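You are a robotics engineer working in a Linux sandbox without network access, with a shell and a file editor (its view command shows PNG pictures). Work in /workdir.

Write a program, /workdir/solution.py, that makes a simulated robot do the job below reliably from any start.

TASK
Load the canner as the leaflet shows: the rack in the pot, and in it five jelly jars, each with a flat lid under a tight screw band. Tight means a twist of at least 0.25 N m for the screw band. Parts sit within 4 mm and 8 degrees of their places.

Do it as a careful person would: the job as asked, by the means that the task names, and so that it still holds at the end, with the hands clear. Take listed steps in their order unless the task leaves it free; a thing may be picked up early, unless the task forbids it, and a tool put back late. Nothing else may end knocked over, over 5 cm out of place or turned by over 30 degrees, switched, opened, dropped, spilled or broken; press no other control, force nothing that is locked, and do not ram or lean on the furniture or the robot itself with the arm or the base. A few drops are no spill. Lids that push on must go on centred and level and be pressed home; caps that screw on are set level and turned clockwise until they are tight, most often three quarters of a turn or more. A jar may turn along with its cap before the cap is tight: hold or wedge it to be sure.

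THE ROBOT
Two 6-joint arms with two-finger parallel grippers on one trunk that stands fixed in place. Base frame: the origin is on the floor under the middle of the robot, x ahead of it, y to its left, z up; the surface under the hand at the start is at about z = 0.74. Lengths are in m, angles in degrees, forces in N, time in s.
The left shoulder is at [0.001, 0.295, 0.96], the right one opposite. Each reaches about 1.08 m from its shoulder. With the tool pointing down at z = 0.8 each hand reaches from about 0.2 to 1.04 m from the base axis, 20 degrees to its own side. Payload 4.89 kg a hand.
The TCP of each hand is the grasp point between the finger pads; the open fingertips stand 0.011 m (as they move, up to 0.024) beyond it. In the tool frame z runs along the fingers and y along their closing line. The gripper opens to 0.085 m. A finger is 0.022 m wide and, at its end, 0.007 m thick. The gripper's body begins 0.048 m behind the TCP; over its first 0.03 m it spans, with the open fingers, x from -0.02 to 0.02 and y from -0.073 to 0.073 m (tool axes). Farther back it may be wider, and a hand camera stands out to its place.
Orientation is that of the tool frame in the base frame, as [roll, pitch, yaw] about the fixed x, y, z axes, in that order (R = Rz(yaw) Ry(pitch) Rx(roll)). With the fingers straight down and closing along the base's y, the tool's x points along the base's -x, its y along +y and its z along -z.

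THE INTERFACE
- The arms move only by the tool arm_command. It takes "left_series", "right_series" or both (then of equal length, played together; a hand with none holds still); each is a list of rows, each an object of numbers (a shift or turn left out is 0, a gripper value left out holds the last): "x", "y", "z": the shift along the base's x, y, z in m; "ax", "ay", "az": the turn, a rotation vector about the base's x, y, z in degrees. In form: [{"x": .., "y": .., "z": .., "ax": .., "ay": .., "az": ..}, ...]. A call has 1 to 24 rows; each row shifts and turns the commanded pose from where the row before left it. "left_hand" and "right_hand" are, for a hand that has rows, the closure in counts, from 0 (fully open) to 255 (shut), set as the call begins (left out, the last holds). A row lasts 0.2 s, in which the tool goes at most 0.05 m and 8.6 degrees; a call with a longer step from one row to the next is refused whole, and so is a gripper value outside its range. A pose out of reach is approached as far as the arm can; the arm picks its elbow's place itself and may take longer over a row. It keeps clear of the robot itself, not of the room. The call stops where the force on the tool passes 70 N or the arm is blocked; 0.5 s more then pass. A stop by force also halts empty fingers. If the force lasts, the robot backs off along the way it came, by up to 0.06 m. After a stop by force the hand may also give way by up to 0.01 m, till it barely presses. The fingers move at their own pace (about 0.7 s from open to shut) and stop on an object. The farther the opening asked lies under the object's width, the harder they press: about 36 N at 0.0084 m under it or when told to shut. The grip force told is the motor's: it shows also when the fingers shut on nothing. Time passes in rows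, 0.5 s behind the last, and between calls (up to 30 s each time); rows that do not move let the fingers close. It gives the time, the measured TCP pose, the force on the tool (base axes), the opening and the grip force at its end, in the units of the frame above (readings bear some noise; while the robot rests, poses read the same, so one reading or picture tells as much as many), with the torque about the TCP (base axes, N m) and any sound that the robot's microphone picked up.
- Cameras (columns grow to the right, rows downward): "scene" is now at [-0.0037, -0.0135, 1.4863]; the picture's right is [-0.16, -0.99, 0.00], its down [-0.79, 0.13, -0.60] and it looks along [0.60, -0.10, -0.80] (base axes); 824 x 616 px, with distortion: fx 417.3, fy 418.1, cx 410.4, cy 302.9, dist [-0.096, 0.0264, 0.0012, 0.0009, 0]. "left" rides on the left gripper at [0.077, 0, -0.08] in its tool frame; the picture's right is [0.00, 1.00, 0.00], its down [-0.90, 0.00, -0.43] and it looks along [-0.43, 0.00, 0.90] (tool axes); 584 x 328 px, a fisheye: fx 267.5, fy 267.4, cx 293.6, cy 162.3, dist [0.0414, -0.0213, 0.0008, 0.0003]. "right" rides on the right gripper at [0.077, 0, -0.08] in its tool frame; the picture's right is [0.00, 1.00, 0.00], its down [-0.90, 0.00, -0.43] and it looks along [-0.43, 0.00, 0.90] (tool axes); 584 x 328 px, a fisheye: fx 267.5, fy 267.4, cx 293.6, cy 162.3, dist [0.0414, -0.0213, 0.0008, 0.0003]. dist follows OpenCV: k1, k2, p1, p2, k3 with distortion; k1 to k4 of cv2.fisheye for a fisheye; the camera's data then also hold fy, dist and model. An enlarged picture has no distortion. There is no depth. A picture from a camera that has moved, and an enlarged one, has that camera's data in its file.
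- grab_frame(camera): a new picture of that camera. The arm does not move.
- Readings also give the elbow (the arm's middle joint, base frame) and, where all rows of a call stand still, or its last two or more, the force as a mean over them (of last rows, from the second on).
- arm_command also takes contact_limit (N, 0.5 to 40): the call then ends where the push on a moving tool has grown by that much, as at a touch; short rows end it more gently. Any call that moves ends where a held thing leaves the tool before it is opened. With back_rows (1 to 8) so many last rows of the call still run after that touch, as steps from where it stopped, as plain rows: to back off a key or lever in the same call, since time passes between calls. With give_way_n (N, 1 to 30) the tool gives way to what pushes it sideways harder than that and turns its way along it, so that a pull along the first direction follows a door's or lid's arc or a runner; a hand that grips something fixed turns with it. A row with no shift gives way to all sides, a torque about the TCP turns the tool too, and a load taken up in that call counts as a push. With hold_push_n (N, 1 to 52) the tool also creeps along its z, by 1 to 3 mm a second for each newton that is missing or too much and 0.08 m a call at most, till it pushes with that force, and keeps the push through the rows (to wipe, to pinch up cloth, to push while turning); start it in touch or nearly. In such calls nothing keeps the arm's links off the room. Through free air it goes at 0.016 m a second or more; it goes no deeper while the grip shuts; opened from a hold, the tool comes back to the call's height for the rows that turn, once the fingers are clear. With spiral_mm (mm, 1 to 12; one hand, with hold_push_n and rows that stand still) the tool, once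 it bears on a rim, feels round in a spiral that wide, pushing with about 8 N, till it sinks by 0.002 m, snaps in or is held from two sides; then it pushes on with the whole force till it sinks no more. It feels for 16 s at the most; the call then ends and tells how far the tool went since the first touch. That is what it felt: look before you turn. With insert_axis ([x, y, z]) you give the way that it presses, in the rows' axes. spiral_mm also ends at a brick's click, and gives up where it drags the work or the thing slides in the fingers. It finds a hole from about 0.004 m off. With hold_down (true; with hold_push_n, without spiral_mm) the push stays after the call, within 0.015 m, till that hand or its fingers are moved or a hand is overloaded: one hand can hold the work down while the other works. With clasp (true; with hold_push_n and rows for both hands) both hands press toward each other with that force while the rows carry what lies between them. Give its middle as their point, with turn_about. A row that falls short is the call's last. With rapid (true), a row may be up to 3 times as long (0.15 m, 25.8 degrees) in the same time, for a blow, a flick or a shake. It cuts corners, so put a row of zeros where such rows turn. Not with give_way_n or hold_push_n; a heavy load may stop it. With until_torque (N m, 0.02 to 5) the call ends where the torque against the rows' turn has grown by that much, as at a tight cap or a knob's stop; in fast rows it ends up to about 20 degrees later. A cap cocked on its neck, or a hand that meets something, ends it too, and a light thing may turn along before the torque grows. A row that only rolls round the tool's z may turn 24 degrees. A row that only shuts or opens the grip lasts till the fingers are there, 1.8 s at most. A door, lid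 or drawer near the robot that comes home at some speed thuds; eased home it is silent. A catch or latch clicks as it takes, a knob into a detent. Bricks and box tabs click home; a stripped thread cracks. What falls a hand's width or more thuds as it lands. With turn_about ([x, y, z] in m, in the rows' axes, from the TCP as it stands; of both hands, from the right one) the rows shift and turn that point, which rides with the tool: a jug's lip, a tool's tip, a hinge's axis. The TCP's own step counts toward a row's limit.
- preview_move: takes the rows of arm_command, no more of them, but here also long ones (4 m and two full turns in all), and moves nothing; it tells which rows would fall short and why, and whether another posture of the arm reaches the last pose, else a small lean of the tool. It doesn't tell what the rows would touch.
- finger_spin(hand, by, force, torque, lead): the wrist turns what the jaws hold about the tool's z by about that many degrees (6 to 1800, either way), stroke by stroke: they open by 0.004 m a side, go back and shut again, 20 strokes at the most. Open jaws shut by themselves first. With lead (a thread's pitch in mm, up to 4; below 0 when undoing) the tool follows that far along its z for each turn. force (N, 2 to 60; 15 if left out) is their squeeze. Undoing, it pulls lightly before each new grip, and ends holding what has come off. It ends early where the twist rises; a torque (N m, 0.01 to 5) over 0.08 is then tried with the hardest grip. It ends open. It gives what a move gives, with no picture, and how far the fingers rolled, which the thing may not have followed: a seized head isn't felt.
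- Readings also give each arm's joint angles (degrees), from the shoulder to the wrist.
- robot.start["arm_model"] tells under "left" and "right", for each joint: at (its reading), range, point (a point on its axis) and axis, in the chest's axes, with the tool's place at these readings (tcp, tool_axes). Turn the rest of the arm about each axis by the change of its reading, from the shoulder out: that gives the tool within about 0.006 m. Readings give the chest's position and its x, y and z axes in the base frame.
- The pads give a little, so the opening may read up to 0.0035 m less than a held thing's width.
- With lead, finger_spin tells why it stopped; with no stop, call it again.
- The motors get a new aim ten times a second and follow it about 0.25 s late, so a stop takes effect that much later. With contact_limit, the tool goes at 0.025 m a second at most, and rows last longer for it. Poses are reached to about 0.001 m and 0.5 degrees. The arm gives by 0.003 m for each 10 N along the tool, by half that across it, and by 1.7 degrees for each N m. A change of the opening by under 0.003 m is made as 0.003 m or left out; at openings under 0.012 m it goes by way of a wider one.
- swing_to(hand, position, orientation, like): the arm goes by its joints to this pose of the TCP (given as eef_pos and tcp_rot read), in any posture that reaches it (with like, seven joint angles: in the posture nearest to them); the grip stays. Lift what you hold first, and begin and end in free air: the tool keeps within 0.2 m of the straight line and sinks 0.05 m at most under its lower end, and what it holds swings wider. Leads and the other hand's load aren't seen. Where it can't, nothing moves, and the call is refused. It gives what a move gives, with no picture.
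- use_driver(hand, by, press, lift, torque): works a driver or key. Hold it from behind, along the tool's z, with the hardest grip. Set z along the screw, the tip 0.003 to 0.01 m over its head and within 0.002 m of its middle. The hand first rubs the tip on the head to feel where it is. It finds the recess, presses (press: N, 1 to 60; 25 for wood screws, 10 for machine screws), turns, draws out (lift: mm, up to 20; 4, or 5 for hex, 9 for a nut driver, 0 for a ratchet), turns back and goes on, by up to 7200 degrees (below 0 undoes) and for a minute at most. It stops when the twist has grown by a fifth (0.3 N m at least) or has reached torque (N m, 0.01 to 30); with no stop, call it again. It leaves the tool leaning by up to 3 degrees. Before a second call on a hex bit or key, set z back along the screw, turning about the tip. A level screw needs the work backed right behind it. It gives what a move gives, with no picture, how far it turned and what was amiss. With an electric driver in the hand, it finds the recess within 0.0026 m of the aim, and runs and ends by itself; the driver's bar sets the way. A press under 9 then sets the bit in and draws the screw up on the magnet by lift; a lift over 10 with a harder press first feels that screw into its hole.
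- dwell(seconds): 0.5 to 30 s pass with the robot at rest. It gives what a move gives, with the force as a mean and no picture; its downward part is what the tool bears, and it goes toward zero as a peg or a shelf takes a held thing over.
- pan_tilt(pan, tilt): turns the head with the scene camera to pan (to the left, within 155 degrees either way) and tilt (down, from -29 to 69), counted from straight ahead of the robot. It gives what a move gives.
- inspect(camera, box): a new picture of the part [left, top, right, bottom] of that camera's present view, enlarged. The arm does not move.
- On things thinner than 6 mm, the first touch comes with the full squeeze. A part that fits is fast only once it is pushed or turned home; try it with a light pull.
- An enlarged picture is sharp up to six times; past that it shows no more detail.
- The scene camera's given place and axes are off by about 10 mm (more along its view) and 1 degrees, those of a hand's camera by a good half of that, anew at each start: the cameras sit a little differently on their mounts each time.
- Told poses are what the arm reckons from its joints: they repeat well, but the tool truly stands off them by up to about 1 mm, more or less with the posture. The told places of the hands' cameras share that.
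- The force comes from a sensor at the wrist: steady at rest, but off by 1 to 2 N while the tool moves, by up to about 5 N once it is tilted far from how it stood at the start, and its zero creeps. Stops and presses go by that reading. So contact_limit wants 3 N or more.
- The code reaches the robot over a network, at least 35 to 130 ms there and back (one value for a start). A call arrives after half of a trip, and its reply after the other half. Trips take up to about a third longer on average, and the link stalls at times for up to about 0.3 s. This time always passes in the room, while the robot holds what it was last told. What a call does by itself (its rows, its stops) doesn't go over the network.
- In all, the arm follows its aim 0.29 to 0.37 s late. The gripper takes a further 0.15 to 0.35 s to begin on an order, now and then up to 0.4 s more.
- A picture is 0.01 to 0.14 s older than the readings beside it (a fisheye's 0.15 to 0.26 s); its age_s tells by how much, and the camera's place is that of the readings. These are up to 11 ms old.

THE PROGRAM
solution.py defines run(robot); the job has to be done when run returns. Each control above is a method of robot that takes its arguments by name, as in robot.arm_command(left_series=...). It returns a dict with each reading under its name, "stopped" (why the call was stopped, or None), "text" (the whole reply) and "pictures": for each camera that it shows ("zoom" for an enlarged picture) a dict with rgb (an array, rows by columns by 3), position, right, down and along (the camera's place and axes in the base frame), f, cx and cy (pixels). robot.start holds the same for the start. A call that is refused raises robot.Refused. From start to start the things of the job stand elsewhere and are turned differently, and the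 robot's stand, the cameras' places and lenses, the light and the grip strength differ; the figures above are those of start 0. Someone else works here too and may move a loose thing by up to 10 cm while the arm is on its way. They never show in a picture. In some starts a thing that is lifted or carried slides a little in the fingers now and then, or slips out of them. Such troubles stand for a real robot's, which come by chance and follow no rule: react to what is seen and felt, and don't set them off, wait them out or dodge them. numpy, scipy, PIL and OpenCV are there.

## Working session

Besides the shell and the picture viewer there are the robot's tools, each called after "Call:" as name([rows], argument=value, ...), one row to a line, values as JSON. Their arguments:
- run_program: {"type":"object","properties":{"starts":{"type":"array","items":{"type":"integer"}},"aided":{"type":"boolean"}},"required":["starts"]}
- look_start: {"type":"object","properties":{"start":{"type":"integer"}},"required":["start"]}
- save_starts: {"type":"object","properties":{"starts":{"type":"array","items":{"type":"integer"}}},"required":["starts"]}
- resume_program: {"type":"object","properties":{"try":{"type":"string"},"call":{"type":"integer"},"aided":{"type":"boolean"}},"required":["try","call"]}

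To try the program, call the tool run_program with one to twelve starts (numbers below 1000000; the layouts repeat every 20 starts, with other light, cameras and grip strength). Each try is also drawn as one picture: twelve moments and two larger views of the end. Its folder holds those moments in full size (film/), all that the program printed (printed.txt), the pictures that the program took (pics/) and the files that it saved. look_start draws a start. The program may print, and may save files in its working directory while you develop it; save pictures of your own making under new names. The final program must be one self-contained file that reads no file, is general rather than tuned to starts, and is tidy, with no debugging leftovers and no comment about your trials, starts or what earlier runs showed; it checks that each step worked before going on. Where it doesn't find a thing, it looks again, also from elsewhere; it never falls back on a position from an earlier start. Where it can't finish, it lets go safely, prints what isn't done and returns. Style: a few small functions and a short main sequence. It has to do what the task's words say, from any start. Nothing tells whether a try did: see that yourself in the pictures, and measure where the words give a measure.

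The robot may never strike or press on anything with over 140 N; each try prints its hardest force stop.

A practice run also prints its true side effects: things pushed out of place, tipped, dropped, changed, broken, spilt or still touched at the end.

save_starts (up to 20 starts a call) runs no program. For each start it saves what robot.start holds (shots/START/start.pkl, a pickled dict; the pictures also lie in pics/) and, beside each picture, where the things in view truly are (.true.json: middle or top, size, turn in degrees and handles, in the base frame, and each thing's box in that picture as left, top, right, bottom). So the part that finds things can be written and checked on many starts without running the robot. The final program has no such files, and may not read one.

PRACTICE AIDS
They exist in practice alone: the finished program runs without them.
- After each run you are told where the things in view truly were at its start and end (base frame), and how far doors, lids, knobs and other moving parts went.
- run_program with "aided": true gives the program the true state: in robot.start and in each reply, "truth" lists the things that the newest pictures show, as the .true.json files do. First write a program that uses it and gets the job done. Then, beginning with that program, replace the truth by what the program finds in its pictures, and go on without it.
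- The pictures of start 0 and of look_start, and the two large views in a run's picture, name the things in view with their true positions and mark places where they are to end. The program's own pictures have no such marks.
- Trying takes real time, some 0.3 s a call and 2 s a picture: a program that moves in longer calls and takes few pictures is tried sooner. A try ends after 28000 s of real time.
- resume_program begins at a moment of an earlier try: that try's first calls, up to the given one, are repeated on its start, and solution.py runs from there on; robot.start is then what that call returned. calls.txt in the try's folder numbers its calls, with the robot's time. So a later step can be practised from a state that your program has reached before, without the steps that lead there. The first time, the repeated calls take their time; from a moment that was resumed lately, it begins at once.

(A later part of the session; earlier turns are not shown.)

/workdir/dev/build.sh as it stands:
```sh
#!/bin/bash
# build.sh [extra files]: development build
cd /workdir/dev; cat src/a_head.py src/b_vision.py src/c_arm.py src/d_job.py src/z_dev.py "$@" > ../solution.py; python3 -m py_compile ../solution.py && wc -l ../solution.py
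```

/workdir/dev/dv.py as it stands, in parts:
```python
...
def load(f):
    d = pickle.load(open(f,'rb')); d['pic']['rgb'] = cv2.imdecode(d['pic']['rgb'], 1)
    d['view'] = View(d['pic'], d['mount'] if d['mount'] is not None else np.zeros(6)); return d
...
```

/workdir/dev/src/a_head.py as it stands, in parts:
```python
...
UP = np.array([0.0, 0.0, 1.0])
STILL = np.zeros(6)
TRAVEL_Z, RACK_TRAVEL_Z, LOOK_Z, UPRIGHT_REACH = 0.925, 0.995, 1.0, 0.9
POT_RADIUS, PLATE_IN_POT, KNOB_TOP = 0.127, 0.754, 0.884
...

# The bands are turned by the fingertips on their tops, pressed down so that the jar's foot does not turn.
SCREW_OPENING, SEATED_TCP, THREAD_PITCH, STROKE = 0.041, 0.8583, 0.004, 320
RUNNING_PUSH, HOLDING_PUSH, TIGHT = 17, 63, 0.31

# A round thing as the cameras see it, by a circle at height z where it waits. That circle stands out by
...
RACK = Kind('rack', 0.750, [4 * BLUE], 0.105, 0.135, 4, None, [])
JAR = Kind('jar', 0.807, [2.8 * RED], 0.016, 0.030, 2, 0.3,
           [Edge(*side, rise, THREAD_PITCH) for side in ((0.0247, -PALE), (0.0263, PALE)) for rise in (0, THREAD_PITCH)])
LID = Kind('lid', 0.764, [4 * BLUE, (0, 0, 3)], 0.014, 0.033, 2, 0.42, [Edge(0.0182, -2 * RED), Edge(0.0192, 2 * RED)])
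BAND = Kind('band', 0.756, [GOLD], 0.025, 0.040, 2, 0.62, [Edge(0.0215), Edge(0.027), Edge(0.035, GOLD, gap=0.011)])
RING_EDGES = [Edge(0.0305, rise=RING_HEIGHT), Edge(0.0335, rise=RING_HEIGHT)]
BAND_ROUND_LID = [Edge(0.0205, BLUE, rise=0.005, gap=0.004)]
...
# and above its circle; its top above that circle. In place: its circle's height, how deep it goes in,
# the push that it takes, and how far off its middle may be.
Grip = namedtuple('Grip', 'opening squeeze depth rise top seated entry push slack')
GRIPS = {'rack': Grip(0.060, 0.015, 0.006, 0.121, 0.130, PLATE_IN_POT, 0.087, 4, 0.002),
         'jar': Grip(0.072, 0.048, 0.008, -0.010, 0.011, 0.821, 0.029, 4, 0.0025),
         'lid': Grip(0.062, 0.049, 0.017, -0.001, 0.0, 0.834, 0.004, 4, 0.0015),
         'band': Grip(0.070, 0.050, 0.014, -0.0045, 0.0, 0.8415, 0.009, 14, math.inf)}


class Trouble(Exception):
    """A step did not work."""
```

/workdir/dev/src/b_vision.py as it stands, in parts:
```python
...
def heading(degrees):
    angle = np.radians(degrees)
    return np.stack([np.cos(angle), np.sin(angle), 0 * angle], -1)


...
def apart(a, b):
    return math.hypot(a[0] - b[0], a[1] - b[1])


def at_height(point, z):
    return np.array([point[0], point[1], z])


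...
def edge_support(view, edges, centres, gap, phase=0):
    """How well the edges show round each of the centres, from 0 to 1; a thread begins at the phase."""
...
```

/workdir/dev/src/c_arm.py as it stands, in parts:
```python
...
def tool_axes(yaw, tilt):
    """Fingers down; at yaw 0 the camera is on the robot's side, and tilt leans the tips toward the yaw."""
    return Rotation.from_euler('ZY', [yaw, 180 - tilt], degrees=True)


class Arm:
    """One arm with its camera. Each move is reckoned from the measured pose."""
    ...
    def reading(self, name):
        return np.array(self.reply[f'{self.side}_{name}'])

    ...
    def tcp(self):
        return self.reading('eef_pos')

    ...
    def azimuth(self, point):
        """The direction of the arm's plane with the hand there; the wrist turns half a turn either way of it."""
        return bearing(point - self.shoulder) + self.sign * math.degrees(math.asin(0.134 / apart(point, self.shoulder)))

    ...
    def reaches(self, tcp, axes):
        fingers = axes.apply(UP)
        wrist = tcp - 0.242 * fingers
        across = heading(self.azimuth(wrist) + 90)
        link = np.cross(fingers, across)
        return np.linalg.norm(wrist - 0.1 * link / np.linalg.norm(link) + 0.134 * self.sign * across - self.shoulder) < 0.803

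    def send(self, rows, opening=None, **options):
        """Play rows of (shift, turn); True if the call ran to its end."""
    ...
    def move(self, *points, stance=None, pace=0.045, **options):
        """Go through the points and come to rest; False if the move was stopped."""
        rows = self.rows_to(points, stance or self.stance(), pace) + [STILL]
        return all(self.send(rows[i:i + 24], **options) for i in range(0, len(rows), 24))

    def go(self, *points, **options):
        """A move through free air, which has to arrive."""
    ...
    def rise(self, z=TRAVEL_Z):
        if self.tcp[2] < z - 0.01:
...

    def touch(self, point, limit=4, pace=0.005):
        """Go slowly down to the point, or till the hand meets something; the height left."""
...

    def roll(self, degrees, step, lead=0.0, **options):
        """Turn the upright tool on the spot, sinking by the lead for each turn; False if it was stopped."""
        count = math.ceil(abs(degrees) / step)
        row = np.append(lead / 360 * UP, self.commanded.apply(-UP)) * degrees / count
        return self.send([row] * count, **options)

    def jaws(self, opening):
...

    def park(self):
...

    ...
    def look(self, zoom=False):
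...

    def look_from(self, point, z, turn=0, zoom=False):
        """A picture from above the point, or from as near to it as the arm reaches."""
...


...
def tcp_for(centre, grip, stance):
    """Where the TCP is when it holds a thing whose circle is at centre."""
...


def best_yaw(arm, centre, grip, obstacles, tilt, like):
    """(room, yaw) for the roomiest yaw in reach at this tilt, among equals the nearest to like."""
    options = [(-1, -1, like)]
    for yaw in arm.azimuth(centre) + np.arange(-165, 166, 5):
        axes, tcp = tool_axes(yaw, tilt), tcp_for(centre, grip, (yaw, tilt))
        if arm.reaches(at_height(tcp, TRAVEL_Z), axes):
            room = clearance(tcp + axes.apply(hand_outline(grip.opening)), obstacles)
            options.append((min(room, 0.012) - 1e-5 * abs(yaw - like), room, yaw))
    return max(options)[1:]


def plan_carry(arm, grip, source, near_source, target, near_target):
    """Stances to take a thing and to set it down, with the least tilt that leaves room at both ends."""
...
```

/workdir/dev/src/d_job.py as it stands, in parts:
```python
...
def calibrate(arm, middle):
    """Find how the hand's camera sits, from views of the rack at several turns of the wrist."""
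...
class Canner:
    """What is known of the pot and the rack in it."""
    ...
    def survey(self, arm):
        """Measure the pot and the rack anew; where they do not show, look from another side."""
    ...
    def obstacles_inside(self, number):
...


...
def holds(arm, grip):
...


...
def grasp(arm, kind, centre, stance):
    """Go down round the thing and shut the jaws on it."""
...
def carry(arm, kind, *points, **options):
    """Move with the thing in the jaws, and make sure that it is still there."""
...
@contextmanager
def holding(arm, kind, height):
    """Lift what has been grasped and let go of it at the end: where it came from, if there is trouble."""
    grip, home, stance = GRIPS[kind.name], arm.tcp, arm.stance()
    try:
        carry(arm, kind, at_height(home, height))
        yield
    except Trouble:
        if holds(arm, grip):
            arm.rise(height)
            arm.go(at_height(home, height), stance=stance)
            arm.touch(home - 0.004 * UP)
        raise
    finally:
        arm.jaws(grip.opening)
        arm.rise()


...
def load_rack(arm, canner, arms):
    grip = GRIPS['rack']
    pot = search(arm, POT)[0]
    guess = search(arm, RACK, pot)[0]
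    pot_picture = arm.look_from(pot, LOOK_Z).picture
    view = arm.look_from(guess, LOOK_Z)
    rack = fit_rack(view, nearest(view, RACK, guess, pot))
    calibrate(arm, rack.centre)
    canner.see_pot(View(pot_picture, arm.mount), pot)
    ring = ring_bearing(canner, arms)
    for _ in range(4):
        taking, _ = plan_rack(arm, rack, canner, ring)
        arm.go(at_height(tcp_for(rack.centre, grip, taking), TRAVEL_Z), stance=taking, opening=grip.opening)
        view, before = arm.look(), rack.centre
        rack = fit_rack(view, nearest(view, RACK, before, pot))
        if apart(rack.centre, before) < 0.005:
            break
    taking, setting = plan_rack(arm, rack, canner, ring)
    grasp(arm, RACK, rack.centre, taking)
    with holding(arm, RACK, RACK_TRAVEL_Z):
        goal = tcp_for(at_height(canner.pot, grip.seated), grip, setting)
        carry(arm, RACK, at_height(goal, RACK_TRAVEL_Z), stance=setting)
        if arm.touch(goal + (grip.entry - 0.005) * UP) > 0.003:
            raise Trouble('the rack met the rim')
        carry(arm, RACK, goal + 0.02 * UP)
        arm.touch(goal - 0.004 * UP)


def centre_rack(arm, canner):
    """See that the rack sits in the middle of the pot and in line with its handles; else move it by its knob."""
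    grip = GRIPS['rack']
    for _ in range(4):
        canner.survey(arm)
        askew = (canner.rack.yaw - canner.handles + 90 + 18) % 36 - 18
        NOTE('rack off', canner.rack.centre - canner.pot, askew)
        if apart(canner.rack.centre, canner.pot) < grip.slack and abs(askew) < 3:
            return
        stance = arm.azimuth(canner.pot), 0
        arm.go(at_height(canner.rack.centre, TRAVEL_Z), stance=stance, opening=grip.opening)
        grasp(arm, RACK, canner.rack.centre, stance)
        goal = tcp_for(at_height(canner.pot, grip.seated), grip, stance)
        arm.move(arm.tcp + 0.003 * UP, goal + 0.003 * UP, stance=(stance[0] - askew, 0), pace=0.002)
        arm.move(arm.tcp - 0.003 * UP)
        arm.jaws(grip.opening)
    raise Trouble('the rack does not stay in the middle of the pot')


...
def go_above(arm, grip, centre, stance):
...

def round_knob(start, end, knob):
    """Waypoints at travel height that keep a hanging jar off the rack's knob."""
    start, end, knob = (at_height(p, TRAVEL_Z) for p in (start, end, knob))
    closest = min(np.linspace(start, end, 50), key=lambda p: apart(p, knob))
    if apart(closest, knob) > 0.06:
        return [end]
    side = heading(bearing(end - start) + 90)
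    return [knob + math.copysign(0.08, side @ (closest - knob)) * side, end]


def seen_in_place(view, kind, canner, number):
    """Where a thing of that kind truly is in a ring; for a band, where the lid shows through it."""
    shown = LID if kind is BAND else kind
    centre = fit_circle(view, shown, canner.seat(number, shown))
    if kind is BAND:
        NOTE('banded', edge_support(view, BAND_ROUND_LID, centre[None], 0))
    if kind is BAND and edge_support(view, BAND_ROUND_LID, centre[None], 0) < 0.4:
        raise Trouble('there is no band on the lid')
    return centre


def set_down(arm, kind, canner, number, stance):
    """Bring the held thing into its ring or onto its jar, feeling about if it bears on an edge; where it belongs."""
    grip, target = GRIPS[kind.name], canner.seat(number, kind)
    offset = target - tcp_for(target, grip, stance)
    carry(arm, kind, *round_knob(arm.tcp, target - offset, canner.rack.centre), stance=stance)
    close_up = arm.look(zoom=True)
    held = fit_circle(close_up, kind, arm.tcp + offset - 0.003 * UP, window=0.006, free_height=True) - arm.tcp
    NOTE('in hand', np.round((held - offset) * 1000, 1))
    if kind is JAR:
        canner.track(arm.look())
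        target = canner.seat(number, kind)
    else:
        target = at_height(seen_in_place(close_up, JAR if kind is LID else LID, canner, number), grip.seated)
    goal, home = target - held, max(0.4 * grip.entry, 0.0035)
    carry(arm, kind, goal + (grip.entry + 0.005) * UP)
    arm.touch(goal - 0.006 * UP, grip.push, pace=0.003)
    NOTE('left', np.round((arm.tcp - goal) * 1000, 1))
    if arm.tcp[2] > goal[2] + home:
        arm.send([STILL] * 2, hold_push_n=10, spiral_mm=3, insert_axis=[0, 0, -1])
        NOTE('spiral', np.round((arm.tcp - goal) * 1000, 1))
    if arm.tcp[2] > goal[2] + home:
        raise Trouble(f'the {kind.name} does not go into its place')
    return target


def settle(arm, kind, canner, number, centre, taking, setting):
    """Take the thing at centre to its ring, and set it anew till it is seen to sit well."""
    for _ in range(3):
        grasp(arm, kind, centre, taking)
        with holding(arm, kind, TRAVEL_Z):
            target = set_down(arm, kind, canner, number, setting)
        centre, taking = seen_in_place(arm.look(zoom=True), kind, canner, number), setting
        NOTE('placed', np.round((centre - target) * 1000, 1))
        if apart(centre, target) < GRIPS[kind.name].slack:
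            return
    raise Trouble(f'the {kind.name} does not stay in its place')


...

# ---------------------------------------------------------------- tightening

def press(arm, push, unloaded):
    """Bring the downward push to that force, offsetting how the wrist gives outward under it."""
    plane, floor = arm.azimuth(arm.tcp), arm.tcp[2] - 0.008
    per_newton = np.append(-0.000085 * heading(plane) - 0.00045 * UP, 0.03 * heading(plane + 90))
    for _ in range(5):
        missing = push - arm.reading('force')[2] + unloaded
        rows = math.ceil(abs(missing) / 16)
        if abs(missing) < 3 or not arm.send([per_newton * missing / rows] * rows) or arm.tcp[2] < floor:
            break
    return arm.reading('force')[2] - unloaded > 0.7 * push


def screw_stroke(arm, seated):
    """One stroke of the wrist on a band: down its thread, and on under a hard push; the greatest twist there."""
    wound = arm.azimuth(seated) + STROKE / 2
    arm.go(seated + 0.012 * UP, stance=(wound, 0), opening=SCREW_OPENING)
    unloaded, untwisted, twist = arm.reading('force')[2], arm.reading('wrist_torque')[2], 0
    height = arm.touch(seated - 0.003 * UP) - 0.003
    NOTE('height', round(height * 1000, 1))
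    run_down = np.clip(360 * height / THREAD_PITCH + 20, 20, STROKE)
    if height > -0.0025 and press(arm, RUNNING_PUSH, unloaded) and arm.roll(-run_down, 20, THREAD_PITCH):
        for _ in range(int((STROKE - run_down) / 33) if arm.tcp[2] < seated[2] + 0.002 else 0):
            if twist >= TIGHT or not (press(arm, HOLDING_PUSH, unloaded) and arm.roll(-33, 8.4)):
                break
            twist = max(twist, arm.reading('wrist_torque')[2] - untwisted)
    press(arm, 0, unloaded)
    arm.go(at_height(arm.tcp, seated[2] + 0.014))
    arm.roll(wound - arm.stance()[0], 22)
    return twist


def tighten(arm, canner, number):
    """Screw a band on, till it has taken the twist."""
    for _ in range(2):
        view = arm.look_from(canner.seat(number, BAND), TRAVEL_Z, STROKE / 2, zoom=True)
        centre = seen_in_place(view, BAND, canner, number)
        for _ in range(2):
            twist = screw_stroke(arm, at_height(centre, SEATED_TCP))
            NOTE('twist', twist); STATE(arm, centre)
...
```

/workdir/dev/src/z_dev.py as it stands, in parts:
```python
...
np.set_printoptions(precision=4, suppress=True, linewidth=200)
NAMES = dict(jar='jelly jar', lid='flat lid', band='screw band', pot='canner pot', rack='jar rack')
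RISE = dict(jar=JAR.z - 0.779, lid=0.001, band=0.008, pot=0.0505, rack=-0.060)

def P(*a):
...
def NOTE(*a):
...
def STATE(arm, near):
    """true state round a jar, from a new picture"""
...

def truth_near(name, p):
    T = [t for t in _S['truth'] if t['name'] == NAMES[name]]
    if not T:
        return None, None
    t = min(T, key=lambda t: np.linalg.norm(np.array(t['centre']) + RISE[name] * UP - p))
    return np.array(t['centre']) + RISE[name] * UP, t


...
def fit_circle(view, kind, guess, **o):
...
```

```bash
cd /workdir; grep -n "rack off" runs/021_start*/log.txt | cut -c1-120; tail -42 runs/021_start14/log.txt | cut -c1-190; python3 - <<'EOF'
import json,glob
for s in range(20):
    T={}
    for f in glob.glob(f'/workdir/shots/{s}/pics/*.true.json'):
        d=json.load(open(f)); d=d if isinstance(d,list) else d.get('things',d)
        for t in d:
            if t['name']=='canner pot': T=t
    print(s,T.get('centre'),T.get('yaw'),end=' | ')
EOF
```

```text
runs/021_start14/log.txt:47:  # rack off [ 0.0003  0.0003 -0.087 ] 0.3025157896312436
runs/021_start14/log.txt:2265:  # rack off [-0.0036  0.0006 -0.087 ] -2.8540568190385613
runs/021_start14/log.txt:2279:  # rack off [-0.0024  0.0009 -0.087 ] -2.308775624349394
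runs/021_start14/log.txt:2293:  # rack off [-0.0022  0.0012 -0.087 ] -2.684725748902892
runs/021_start14/log.txt:2307:  # rack off [-0.0022  0.0013 -0.087 ] -2.147743852692912
runs/021_start14/log.txt:2323:  # rack off [-0.0015  0.0007 -0.087 ] -1.7249103269795825
runs/021_start17/log.txt:44:  # rack off [ 0.0006  0.0012 -0.087 ] 0.17881358860196883
runs/021_start17/log.txt:2205:  # rack off [-0.0043 -0.0006 -0.087 ] -1.151384090105509
runs/021_start17/log.txt:2219:  # rack off [-0.001   0.0001 -0.087 ] -0.4575167688134911
runs/021_start3/log.txt:44:  # rack off [ 0.0001  0.0008 -0.087 ] 1.5944829249138905
runs/021_start3/log.txt:689:  # rack off [ 0.0002 -0.0001 -0.087 ] 1.2319320023329396
1678 2326.5 r 4  [0.5898, -0.0719, 0.8812] d [-1.5  0.6 -2.8] [179.9, 0.0, -157.3] F [-2.0, -0.3, -7.0] T [-0.08, 0.06, -0.17] w 0.0277 33.9   
1679 2327.6 r 2  [0.5899, -0.0719, 0.8812] d [0.1 0.  3. ] [179.8, 0.0, -157.2] F [-3.5, -1.0, 0.4] T [-0.05, 0.11, -0.16] w 0.0277 33.7   
1680 2329.1 r 1 {'hand': 76} [0.591, -0.072, 0.881] d [ 1.1 -0.1 -0.2] [179.8, 0.0, -156.7] F [-0.61, -0.63, -0.23] T [0.04, 0.02, 0.0] w 0.0601 0.1   
1681 2330.2 r 2  [0.5913, -0.072, 0.9245] d [ 0.3  0.  -0.5] [-179.9, 0.4, -156.7] F [1.0, -0.5, -0.5] T [0.05, 0.11, -0.02] w 0.0601 0.0   
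1682 2331.7 r 3  [0.5912, -0.0727, 1.0004] d [-0.1 -0.2  0.4] [179.8, -0.2, -159.2] F [0.5, -0.3, -0.1] T [0.03, 0.03, -0.04] w 0.0601 0.0   
1683 PIC right grab centre_rack/survey/look_from
     fit pot {'window': 0.015} [ 0.5919 -0.0725  0.841 ] sup 0.55 spot [1.84] err(away,side,z) [-0.8  0.8  0.5] tilt 0
     handles 93.0 err 1
     fit rack [ 0.5898 -0.0713  0.754 ] 0.3 106 err [-0.2  0.7  0. ] 0.3
  # rack off [-0.0022  0.0012 -0.087 ] -2.684725748902892
1684 2333.2 r 3 {'hand': 76} [0.5896, -0.072, 0.9253] d [-0.2 -0.7  0.3] [-179.9, 0.0, -158.7] F [0.8, -0.5, -0.3] T [0.05, 0.09, -0.02] w 0.0601 0.1   
1685 2334.3 r 2 {'hand': 76} [0.5899, -0.0712, 0.9037] d [ 0.1  0.1 -0.3] [-179.9, -0.1, -159.2] F [1.2, -0.7, -0.3] T [0.09, 0.12, -0.01] w 0.0601 0.1   
1686 2336.2 r 6 {'contact_limit': 4} [0.5901, -0.0712, 0.881] d [0.3 0.1 0. ] [-179.9, 0.0, -159.2] F [0.9, -0.6, -0.1] T [0.07, 0.11, 0.0] w 0.0601 0.2   
1687 2338.3 r 1 {'hand': 211} [0.5903, -0.0716, 0.8812] d [ 0.2 -0.4  0.2] [-179.8, 0.0, -159.2] F [1.3, -1.84, 0.22] T [-0.05, -0.05, -0.01] w 0.0281 33.9   
1688 2339.8 r 4  [0.5902, -0.0715, 0.8813] d [-1.7  1.  -2.7] [179.9, -0.1, -156.6] F [-2.4, -0.9, -5.4] T [0.01, 0.03, -0.21] w 0.0277 33.5   
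1689 2340.8 r 2  [0.5903, -0.0715, 0.8813] d [0.1 0.  3. ] [179.9, -0.1, -156.6] F [-4.0, -2.0, -0.1] T [0.07, 0.03, -0.17] w 0.0277 33.2   
1690 2342.8 r 1 {'hand': 76} [0.5903, -0.0715, 0.8813] d [0. 0. 0.] [179.9, -0.1, -156.5] F [-0.09, -1.03, -0.16] T [0.11, 0.01, -0.01] w 0.0601 0.0   
1691 2343.8 r 2  [0.5914, -0.0717, 0.9247] d [ 1.1 -0.2 -0.3] [179.9, -0.1, -156.5] F [0.2, -1.4, -0.8] T [0.21, -0.01, -0.02] w 0.0601 0.0   
1692 2345.1 r 3  [0.5919, -0.0727, 0.9997] d [-0.  -0.2 -0.3] [-179.9, 0.3, -158.8] F [0.3, -0.5, -0.1] T [0.05, 0.02, -0.02] w 0.0601 0.0   
1693 PIC right grab centre_rack/survey/look_from
     fit pot {'window': 0.015} [ 0.5918 -0.0726  0.841 ] sup 0.55 spot [1.86] err(away,side,z) [-1.   0.8  0.5] tilt 0
     handles 93.0 err 1
     fit rack [ 0.5896 -0.0713  0.754 ] 0.9 103 err [-0.4  0.7  0. ] 0.9
  # rack off [-0.0022  0.0013 -0.087 ] -2.147743852692912
1694 2346.6 r 3 {'hand': 76} [0.5896, -0.0712, 0.9253] d [-0.   0.1  0.3] [-180.0, -0.1, -159.3] F [-0.2, -0.6, -0.6] T [0.09, -0.03, -0.02] w 0.0601 0.0   
1695 2347.6 r 2 {'hand': 76} [0.5895, -0.0713, 0.9036] d [-0.1  0.  -0.4] [180.0, -0.1, -158.7] F [-0.3, -0.3, -0.3] T [0.05, -0.07, -0.01] w 0.0601 0.1   
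1696 2349.5 r 6 {'contact_limit': 4} [0.59, -0.0711, 0.8817] d [0.4 0.2 0.7] [180.0, -0.1, -158.7] F [0.5, -0.9, 0.0] T [0.1, 0.05, -0.02] w 0.0601 0.1   
1697 2351.0 r 1 {'hand': 211} [0.5901, -0.0713, 0.8816] d [ 0.1 -0.2 -0.1] [180.0, -0.1, -158.7] F [0.31, -1.14, -0.17] T [0.08, 0.02, -0.04] w 0.0281 33.9   
1698 2352.5 r 4  [0.5909, -0.0721, 0.8815] d [-0.9  0.5 -2.5] [180.0, -0.2, -157.4] F [-3.0, -0.8, -4.8] T [0.27, 0.05, -0.17] w 0.0277 33.8   
1699 2353.6 r 2  [0.591, -0.0721, 0.8814] d [0.1 0.  2.9] [180.0, -0.2, -157.4] F [-3.4, -2.0, 1.3] T [0.13, 0.11, -0.06] w 0.0277 34.5   
1700 2355.5 r 1 {'hand': 76} [0.591, -0.0721, 0.8814] d [0. 0. 0.] [180.0, -0.2, -157.4] F [0.03, -1.55, -0.27] T [0.19, 0.03, 0.0] w 0.0601 0.2   
  # trouble centre_rack the rack does not stay in the middle of the pot
1701 2356.5 r 2  [0.5919, -0.0731, 0.9245] d [ 0.9 -1.  -0.5] [180.0, 0.1, -156.9] F [1.5, -0.8, -0.5] T [0.1, 0.2, -0.02] w 0.0601 0.0   
1702 2359.4 r 11  [0.4493, -0.419, 1.1001] d [-0.7  1.   0.1] [179.9, -0.1, -179.9] F [0.2, -0.2, -0.3] T [0.04, -0.01, -0.01] w 0.0601 0.1   
1703 2362.1 r 10  [0.5917, -0.0732, 0.9998] d [-0.1 -0.6 -0.2] [-179.8, -0.2, -159.4] F [0.6, -1.2, -0.5] T [0.16, 0.04, -0.04] w 0.0601 0.1   
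1704 PIC right grab centre_rack/survey/look_from
     fit pot {'window': 0.015} [ 0.5918 -0.0727  0.841 ] sup 0.55 spot [1.84] err(away,side,z) [-1.   0.6  0.5] tilt 0
     handles 93.0 err 1
     fit rack [ 0.5903 -0.072   0.754 ] 1.3 105 err [-0.7  0.   0. ] 0.3
  # rack off [-0.0015  0.0007 -0.087 ] -1.7249103269795825
1705 2365.0 r 10  [0.45, -0.4189, 1.0995] d [ 0.   1.1 -0.5] [-180.0, 0.0, -179.6] F [1.1, 0.1, -0.2] T [-0.01, 0.16, -0.02] w 0.0601 0.1   
real time 16546.796438217163 cpu 30.276098062
0 [0.617, -0.112, 0.79] -86.0 | 1 [0.806, -0.011, 0.79] -87.0 | 2 [0.641, 0.017, 0.79] -94.0 | 3 [0.7, 0.007, 0.79] -87.0 | 4 [0.712, -0.02, 0.79] -91.0 | 5 [0.763, 0.08, 0.79] -84.0 | 6 [0.759, 0.062, 0.79] -85.0 | 7 [0.76, 0.087, 0.79] 90.0 | 8 [0.642, 0.0, 0.79] -90.0 | 9 [0.763, -0.077, 0.79] -81.0 | 10 [0.598, 0.117, 0.79] 180.0 | 11 [0.672, -0.05, 0.79] -84.0 | 12 [0.781, 0.01, 0.79] -91.0 | 13 [0.772, -0.088, 0.79] -92.0 | 14 [0.593, -0.073, 0.79] -88.0 | 15 [0.744, -0.139, 0.79] -90.0 | 16 [0.638, -0.077, 0.79] -94.0 | 17 [0.807, -0.067, 0.79] -99.0 | 18 [0.636, -0.118, 0.79] -93.0 | 19 [0.72, 0.022, 0.79] -97.0 | 
```

```bash
cd /workdir/dev; cp -r src src_v3; python3 - <<'EOF'
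import re
p='src/a_head.py'; s=open(p).read()
s=s.replace("""TRAVEL_Z, RACK_TRAVEL_Z, LOOK_Z, UPRIGHT_REACH = 0.925, 0.995, 1.0, 0.9""","""TRAVEL_Z, HIGH_Z, LOOK_Z, UPRIGHT_REACH = 0.925, 0.995, 1.0, 0.9""")
s=s.replace("""# The bands are turned by the fingertips on their tops, pressed down so that the jar's foot does not turn.
SCREW_OPENING, SEATED_TCP, THREAD_PITCH, STROKE = 0.041, 0.8583, 0.004, 320
RUNNING_PUSH, HOLDING_PUSH, TIGHT = 17, 63, 0.31
""","""# A band is run down by the fingertips on its top, and tightened where both hands meet.
SCREW_OPENING, SEATED_TCP, THREAD_PITCH, STROKE, RUNNING_PUSH = 0.041, 0.8583, 0.004, 320, 17
MEETING, HOLDER_TILT, TIGHT = np.array([0.6, 0.0, 1.04]), 75, 0.4
""")
s=s.replace("""RING_EDGES =""","""CAPPED = BAND._replace(name='capped jar')
RING_EDGES =""")
s=s.replace("""# the push that it takes, and how far off its middle may be.
Grip = namedtuple('Grip', 'opening squeeze depth rise top seated entry push slack')
GRIPS = {'rack': Grip(0.060, 0.015, 0.006, 0.121, 0.130, PLATE_IN_POT, 0.087, 4, 0.002),
         'jar': Grip(0.072, 0.048, 0.008, -0.010, 0.011, 0.821, 0.029, 4, 0.0025),
         'lid': Grip(0.062, 0.049, 0.017, -0.001, 0.0, 0.834, 0.004, 4, 0.0015),
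         'band': Grip(0.070, 0.050, 0.014, -0.0045, 0.0, 0.8415, 0.009, 14, math.inf)}
""","""# the push that it takes, and how far off its middle may be. Last, the TCP's height as it is carried.
Grip = namedtuple('Grip', 'opening squeeze depth rise top seated entry push slack travel')
GRIPS = {'rack': Grip(0.060, 0.015, 0.006, 0.121, 0.130, PLATE_IN_POT, 0.087, 4, 0.002, HIGH_Z),
         'jar': Grip(0.072, 0.048, 0.008, -0.010, 0.011, 0.821, 0.029, 4, 0.0025, TRAVEL_Z),
         'lid': Grip(0.062, 0.049, 0.017, -0.001, 0.0, 0.834, 0.004, 4, 0.0015, TRAVEL_Z),
         'band': Grip(0.070, 0.050, 0.014, -0.0045, 0.0, 0.8415, 0.009, 14, math.inf, TRAVEL_Z),
         'capped jar': Grip(0.068, 0.046, 0.011, -0.0045, 0.0, 0.836, 0.029, 4, 0.003, HIGH_Z)}
""")
open(p,'w').write(s)

p='src/c_arm.py'; s=open(p).read()
s=s.replace("arm.reaches(at_height(tcp, TRAVEL_Z), axes)","arm.reaches(at_height(tcp, grip.travel), axes)")
s=s.replace("""    def roll(self, degrees, step, lead=0.0, **options):
        \"\"\"Turn the upright tool on the spot, sinking by the lead for each turn; False if it was stopped.\"\"\"""","""    def roll(self, degrees, step, lead=0.0):
        \"\"\"Turn the upright tool on the spot, sinking by the lead for each turn; False if it was stopped.\"\"\"""")
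s=s.replace("return self.send([row] * count, **options)","return self.send([row] * count)")
open(p,'w').write(s)

p='src/d_job.py'; s=open(p).read()
s=s.replace("def holding(arm, kind, height):","def holding(arm, kind):")
s=s.replace("""    try:
        carry(arm, kind, at_height(home, height))
        yield
    except Trouble:
        if holds(arm, grip):
            arm.rise(height)
            arm.go(at_height(home, height), stance=stance)""","""    try:
        carry(arm, kind, at_height(home, grip.travel))
        yield
    except Trouble:
        if holds(arm, grip):
            arm.rise(grip.travel)
            arm.go(at_height(home, grip.travel), stance=stance)""")
s=s.replace("holding(arm, RACK, RACK_TRAVEL_Z)","holding(arm, RACK)").replace("RACK_TRAVEL_Z","grip.travel").replace("holding(arm, kind, TRAVEL_Z)","holding(arm, kind)")
s=s.replace("""        goal = tcp_for(at_height(canner.pot, grip.seated), grip, stance)
        arm.move(arm.tcp + 0.003 * UP, goal + 0.003 * UP, stance=(stance[0] - askew, 0), pace=0.002)
        arm.move(arm.tcp - 0.003 * UP)
""","""        goal = arm.tcp + at_height(canner.pot - canner.rack.centre, 0)
        for _ in range(3):
            arm.move(goal, stance=(stance[0] - askew, 0), pace=0.002)
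""")
s=s.replace("""def round_knob(start, end, knob):
    \"\"\"Waypoints at travel height that keep a hanging jar off the rack's knob.\"\"\"
    start, end, knob = (at_height(p, TRAVEL_Z) for p in (start, end, knob))""","""def round_knob(start, end, knob, z):
    \"\"\"Waypoints at that height that keep a hanging jar off the rack's knob.\"\"\"
    start, end, knob = (at_height(p, z) for p in (start, end, knob))""")
s=s.replace("if apart(closest, knob) > 0.06:","if apart(closest, knob) > 0.06 or z >= HIGH_Z:")
s=s.replace("target - offset, canner.rack.centre), stance","target - offset, canner.rack.centre, grip.travel), stance")
s=s.replace("""    shown = LID if kind is BAND else kind
    centre = fit_circle(view, shown, canner.seat(number, shown))
    if kind is BAND:
        NOTE('banded', edge_support(view, BAND_ROUND_LID, centre[None], 0))
    if kind is BAND and edge_support(view, BAND_ROUND_LID, centre[None], 0) < 0.4:
        raise Trouble('there is no band on the lid')
    return centre
""","""    shown = JAR if kind is JAR else LID
    centre = fit_circle(view, shown, canner.seat(number, shown))
    if kind is not shown:
        NOTE('banded', edge_support(view, BAND_ROUND_LID, centre[None], 0))
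    if kind is not shown and edge_support(view, BAND_ROUND_LID, centre[None], 0) < 0.4:
        raise Trouble('there is no band on the lid')
    return at_height(centre, GRIPS[kind.name].seated)
""")
s=s.replace("    if kind is JAR:\n        canner.track","    if kind is JAR or kind is CAPPED:\n        canner.track")
i=s.index("# ---------------------------------------------------------------- tightening")
s=s[:i]+'''# ---------------------------------------------------------------- tightening

def press(arm, push, unloaded):
    """Bring the downward push to that force, offsetting how the wrist gives outward under it."""
    plane = arm.azimuth(arm.tcp)
    per_newton = np.append(-0.000085 * heading(plane) - 0.00045 * UP, 0.03 * heading(plane + 90))
    for _ in range(3):
        missing = push - arm.reading('force')[2] + unloaded
        if abs(missing) < 3 or not arm.send([per_newton * missing / 2] * 2):
            break


def run_down(arm, canner, number):
    """Turn a band down its thread with the fingertips on its top; round it they have no room to turn."""
    view = arm.look_from(canner.seat(number, BAND), TRAVEL_Z, STROKE / 2, zoom=True)
    seated = at_height(seen_in_place(view, BAND, canner, number), SEATED_TCP)
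    wound = arm.azimuth(seated) + STROKE / 2
    for _ in range(4):
        arm.go(seated + 0.012 * UP, stance=(wound, 0), opening=SCREW_OPENING)
        unloaded = arm.reading('force')[2]
        height = arm.touch(seated - 0.003 * UP) - 0.003
        turn = np.clip(360 * height / THREAD_PITCH + 45, 45, STROKE)
        press(arm, RUNNING_PUSH, unloaded)
        arm.roll(-turn, 20, THREAD_PITCH)
        left = arm.tcp[2] - SEATED_TCP
        NOTE('height', round(height * 1000, 1), 'left', round(left * 1000, 1), 'twist', arm.reading('wrist_torque')[2])
        press(arm, 0, unloaded)
        arm.go(seated + 0.012 * UP)
        arm.roll((wound - arm.stance()[0]) * (turn == STROKE or left > 0.001) + 1, 22)
        STATE(arm, seated)
        if turn < STROKE and left <= 0.001:
            return arm.rise()
    raise Trouble('a band does not run down its thread')


def twist(arm, holder):
    """Bring the jar to the other hand, which holds its body while the band is turned tight."""
    grip, level = GRIPS[CAPPED.name], (holder.azimuth(MEETING), HOLDER_TILT)
    stance = level[0] + 180 * (holder.sign < 0) - 180 * (holder.sign > 0), arm.stance()[1]
    carry(arm, CAPPED, tcp_for(MEETING, grip, stance), stance=stance)
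    body, back = MEETING - 0.046 * UP - 0.004 * heading(level[0]), tool_axes(*level).apply(-0.07 * UP)
    try:
        holder.go(body + back, stance=level, opening=0.085)
        if holder.touch(body) > 0.003:
            raise Trouble('the other hand met the jar')
        holder.jaws(grip.squeeze)
        TWIST(arm, holder)
    finally:
        holder.jaws(0.085)
        holder.go(body + back)
        holder.park()


def tighten(arm, holder, canner, number):
    grip, seat, inside = GRIPS[CAPPED.name], canner.seat(number, CAPPED), canner.obstacles_inside(number)
    taking, _ = plan_carry(arm, grip, seat, inside, seat, inside)
    go_above(arm, grip, seat, taking)
    grasp(arm, CAPPED, seen_in_place(arm.look(zoom=True), CAPPED, canner, number), taking)
    with holding(arm, CAPPED):
        twist(arm, holder)
        target = set_down(arm, CAPPED, canner, number, taking)
    NOTE('placed', np.round((seen_in_place(arm.look(zoom=True), CAPPED, canner, number) - target) * 1000, 1))


def run(robot):
    pass
'''
s=s.replace("""        if holder.touch(body) > 0.003:
            raise Trouble('the other hand met the jar')
""","""        holder.go(body, pace=0.025)
""")
open(p,'w').write(s)
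p='src/z_dev.py'; s=open(p).read()
s=s.replace("NAMES = dict(jar=","NAMES = dict(jar=").replace("RISE = dict(","RISE = dict(")
s=s.replace("def truth_near(name, p):\n","def truth_near(name, p):\n    name = 'band' if name == 'capped jar' else name\n")
open(p,'w').write(s)
EOF
python3 - <<'EOF'
import pickle,glob
for r in ('020_start0','019_start0','021_start17','021_start14'):
    m={}
    for f in sorted(glob.glob(f'/workdir/runs/{r}/v*.pkl'))[:120]:
        d=pickle.load(open(f,'rb'))
        if d['mount'] is not None: m[d['cam']]=list(map(lambda x:round(float(x),5),d['mount']))
    print(r,m)
EOF
grep -n mount /workdir/runs/*_start0/log.txt | head -4; sed -n 275,283p /workdir/runs/021_start17/calls.txt; grep -nE "^ (27[5-9]|28[0-3]) " /workdir/runs/021_start17/log.txt | cut -c1-200
```

```text
020_start0 {'left': [0.0, 0.0, 0.0, 0.0, 0.0, 0.0]}
019_start0 {'left': [0.0, 0.0, 0.0, 0.0, 0.0, 0.0]}
021_start17 {'left': [-0.00509, -0.00273, 0.00619, 0.01009, 0.01079, -0.01052], 'right': [0.00208, -0.00027, 0.00454, 0.00097, 0.01009, -0.01076]}
021_start14 {'left': [0.00299, -0.00121, -0.00188, 0.00339, 0.00792, -0.00296], 'right': [0.00198, -0.0009, 0.0119, -0.00356, 0.0105, -0.00966]}
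/workdir/runs/009_start0/log.txt:12: 132.0 l turn52 [0.5617, -0.163, 0.8585] [-179.5, 0.6, -141.3] F [-0.4, 0.8, 7.3] T [-0.02, 0.08, -0.01] w 0.0399 0.8 stopped in row 18 (left hand): the torque grew by the amount asked; the commanded pose is  
/workdir/runs/016_start0/log.txt:21:  20  140.6 l 4 {'until_torque': 0.33} [0.558, -0.1635, 0.8579] d [1.  0.5 2.2] [179.9, -0.6, 145.0] F [-0.4, 0.3, 7.5] T [0.02, -0.03, -0.04] w 0.0423 0.2 stopped in row 3 (left hand): the torque grew by the amount asked; the commanded pose is now the mea  
/workdir/runs/016_start0/log.txt:72:  63  201.9 l 4 {'until_torque': 0.33} [0.5556, -0.1605, 0.8584] d [ 1.  -0.2  1.4] [179.4, 0.0, 156.1] F [-0.5, -0.6, 7.3] T [0.06, -0.04, 0.06] w 0.0381 0.1 stopped in row 3 (left hand): the torque grew by the amount asked; the commanded pose is now the mea  
/workdir/runs/016_start0/log.txt:97:  84  230.2 l 4 {'until_torque': 0.33} [0.5553, -0.1582, 0.8577] d [ 1.6 -0.1  1.9] [-179.9, -0.2, 88.5] F [-0.5, 0.8, 7.3] T [0.0, 0.02, 0.06] w 0.0441 0.4 stopped in row 3 (left hand): the torque grew by the amount asked; the commanded pose is now the mea  
275 420.2 s arm_command
276 420.5 s inspect
277 421.9 s arm_command
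278 424.2 s arm_command
279 425.9 s arm_command
280 427.2 s arm_command
281 428.3 s arm_command
282 428.4 s inspect
283 432.4 s arm_command
416: 275  420.2 l 7  [0.818, -0.1387, 0.925] d [ 0.5 -0.6  0. ] [-180.0, 14.1, 116.6] F [-0.1, 0.2, 0.6] T [0.02, 0.01, 0.0] w 0.0583 21.8   
417: 276 PIC left insp place/settle/set_down
421: 277  421.9 l 3  [0.8184, -0.1393, 0.8635] d [-0.2 -0.   0.1] [180.0, 14.1, 116.7] F [-0.1, -0.3, 0.6] T [0.07, 0.03, 0.0] w 0.0583 21.9   
422: 278  424.2 l 8 {'contact_limit': 14} [0.8188, -0.1397, 0.8498] d [ 0.2 -0.4  6.4] [-180.0, 14.7, 116.7] F [-1.4, 1.0, 11.4] T [0.07, 0.03, 0.02] w 0.0583 21.6   
424: 279  425.9 l 1 {'hand': 46} [0.8187, -0.1397, 0.8498] d [-0.1  0.   0. ] [-180.0, 14.7, 116.7] F [0.0, -0.1, 0.84] T [0.07, 0.01, 0.01] w 0.0696 0.1   
425: 280  427.2 l 3  [0.8189, -0.1394, 0.9188] d [ 0.2  0.3 -6.2] [-179.8, 14.1, 116.7] F [0.0, -0.1, 0.3] T [0.05, 0.0, 0.0] w 0.0696 0.1   
426: 281  428.3 l 2  [0.8189, -0.1393, 0.9249] d [ 0.2  0.4 -0.1] [179.7, 14.3, 116.6] F [-0.3, -0.2, 0.1] T [0.06, -0.01, 0.02] w 0.0696 0.0   
427: 282 PIC left insp place/settle
431: 283  432.4 l 24  [0.8301, -0.0518, 0.9238] d [-10.5 -46.   -1.2] [-179.5, 5.7, -121.4] F [0.0, -1.2, 0.2] T [0.17, 0.02, 0.01] w 0.0696 0.0  ['left hand out of reach, approached as far as the arm
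```

```bash
cd /workdir/dev; python3 - <<'EOF'
p='src/d_job.py'; s=open(p).read()
s=s.replace("stance = level[0] + 180 * (holder.sign < 0) - 180 * (holder.sign > 0), arm.stance()[1]","stance = arm.azimuth(MEETING) - 110 * arm.sign, arm.stance()[1]")
open(p,'w').write(s)
EOF
cat > x4.py <<'EOF'


def TWIST(arm, holder):
    STATE(arm, MEETING)
    P('   holder', holder.reading('joint angles'), holder.reading('elbow'))
    about = list(map(float, (MEETING - arm.tcp) * [1, 1, 0]))
    arm.robot.grab_frame(camera='scene')
    arm.send([np.array([0, 0, 0, 0, 0, -1.5])] * 24, until_torque=TIGHT, turn_about=about)
    P(arm.reply['text'][:900])
    STATE(arm, MEETING)
    for k in range(3):
        arm.send([np.array([0, 0, 0, 0, 0, -1.5])] * 2, turn_about=about)
        P('    holder T', arm.reply[holder.side + '_wrist_torque'], arm.reply[holder.side + '_force'])
    STATE(arm, MEETING)


def experiment(robot):
    robot.start = dict(robot.dwell(seconds=0.5)); robot.start['pictures'] = {}
    arm, holder = Arm(robot, 'left'), Arm(robot, 'right')
    arm.jaws(0.070); arm.rise(); near = arm.tcp
    holder.park()
    canner = Canner(); canner.pot = np.array([0.617, -0.112, 0.841])
    calibrate(arm, np.array([0.617, -0.112, 0.754]))
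    canner.survey(arm)
    number = min(range(5), key=lambda n: apart(canner.seat(n, BAND), near))
    run_down(arm, canner, number)
    tighten(arm, holder, canner, number)
    STATE(arm, near)
EOF
./build.sh x4.py
```

```text
1025 ../solution.py
```

Call:
resume_program(try="005_start0", call=89, aided=true)

```text
start 0: the program ran to its end; ended at 202 s after 68 calls; force stops 0; side effects: none; picture: runs/023_start0/film.png
truly, at the start (base frame, m): canner pot middle [0.617, -0.112, 0.79], turned -86.0 degrees; jar rack middle [0.636, 0.226, 0.81], turned -86.0 degrees; jelly jar middle [0.404, -0.206, 0.779], turned -89.0 degrees; flat lid middle [0.689, -0.354, 0.763], turned -80.0 degrees; jelly jar middle [0.369, -0.292, 0.779], turned 113.0 degrees; flat lid middle [0.704, -0.437, 0.763], turned -80.0 degrees; jelly jar middle [0.438, -0.403, 0.779], turned -143.0 degrees; flat lid middle [0.72, -0.521, 0.763], turned -80.0 degrees; jelly jar middle [0.488, -0.526, 0.779], turned 44.0 degrees; flat lid middle [0.614, -0.41, 0.763], turned -80.0 degrees; jelly jar middle [0.479, -0.627, 0.779], turned -16.0 degrees; flat lid middle [0.629, -0.495, 0.763], turned -80.0 degrees; screw band middle [0.399, -0.106, 0.748], turned -105.0 degrees; screw band middle [0.431, -0.016, 0.748], turned -91.0 degrees; screw band middle [0.409, 0.086, 0.748], turned 26.0 degrees; screw band middle [0.57, 0.426, 0.748], turned 94.0 degrees
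truly, at the end (base frame, m): canner pot middle [0.617, -0.112, 0.79], turned -86.0 degrees; jar rack middle [0.618, -0.112, 0.814], turned -86.0 degrees; jelly jar middle [0.404, -0.206, 0.779], turned -89.0 degrees; flat lid middle [0.689, -0.354, 0.763], turned -80.0 degrees; jelly jar middle [0.369, -0.292, 0.779], turned 113.0 degrees; flat lid middle [0.704, -0.437, 0.763], turned -80.0 degrees; jelly jar middle [0.558, -0.162, 0.793], turned -138.0 degrees; flat lid middle [0.72, -0.521, 0.763], turned -80.0 degrees; jelly jar middle [0.488, -0.526, 0.779], turned 44.0 degrees; flat lid middle [0.558, -0.163, 0.833], turned -76.0 degrees; jelly jar middle [0.479, -0.627, 0.779], turned -16.0 degrees; flat lid middle [0.629, -0.495, 0.763], turned -80.0 degrees; screw band middle [0.399, -0.106, 0.748], turned -105.0 degrees; screw band middle [0.558, -0.162, 0.828], turned -143.0 degrees; screw band middle [0.409, 0.086, 0.748], turned 26.0 degrees; screw band middle [0.57, 0.426, 0.748], turned 94.0 degrees
```

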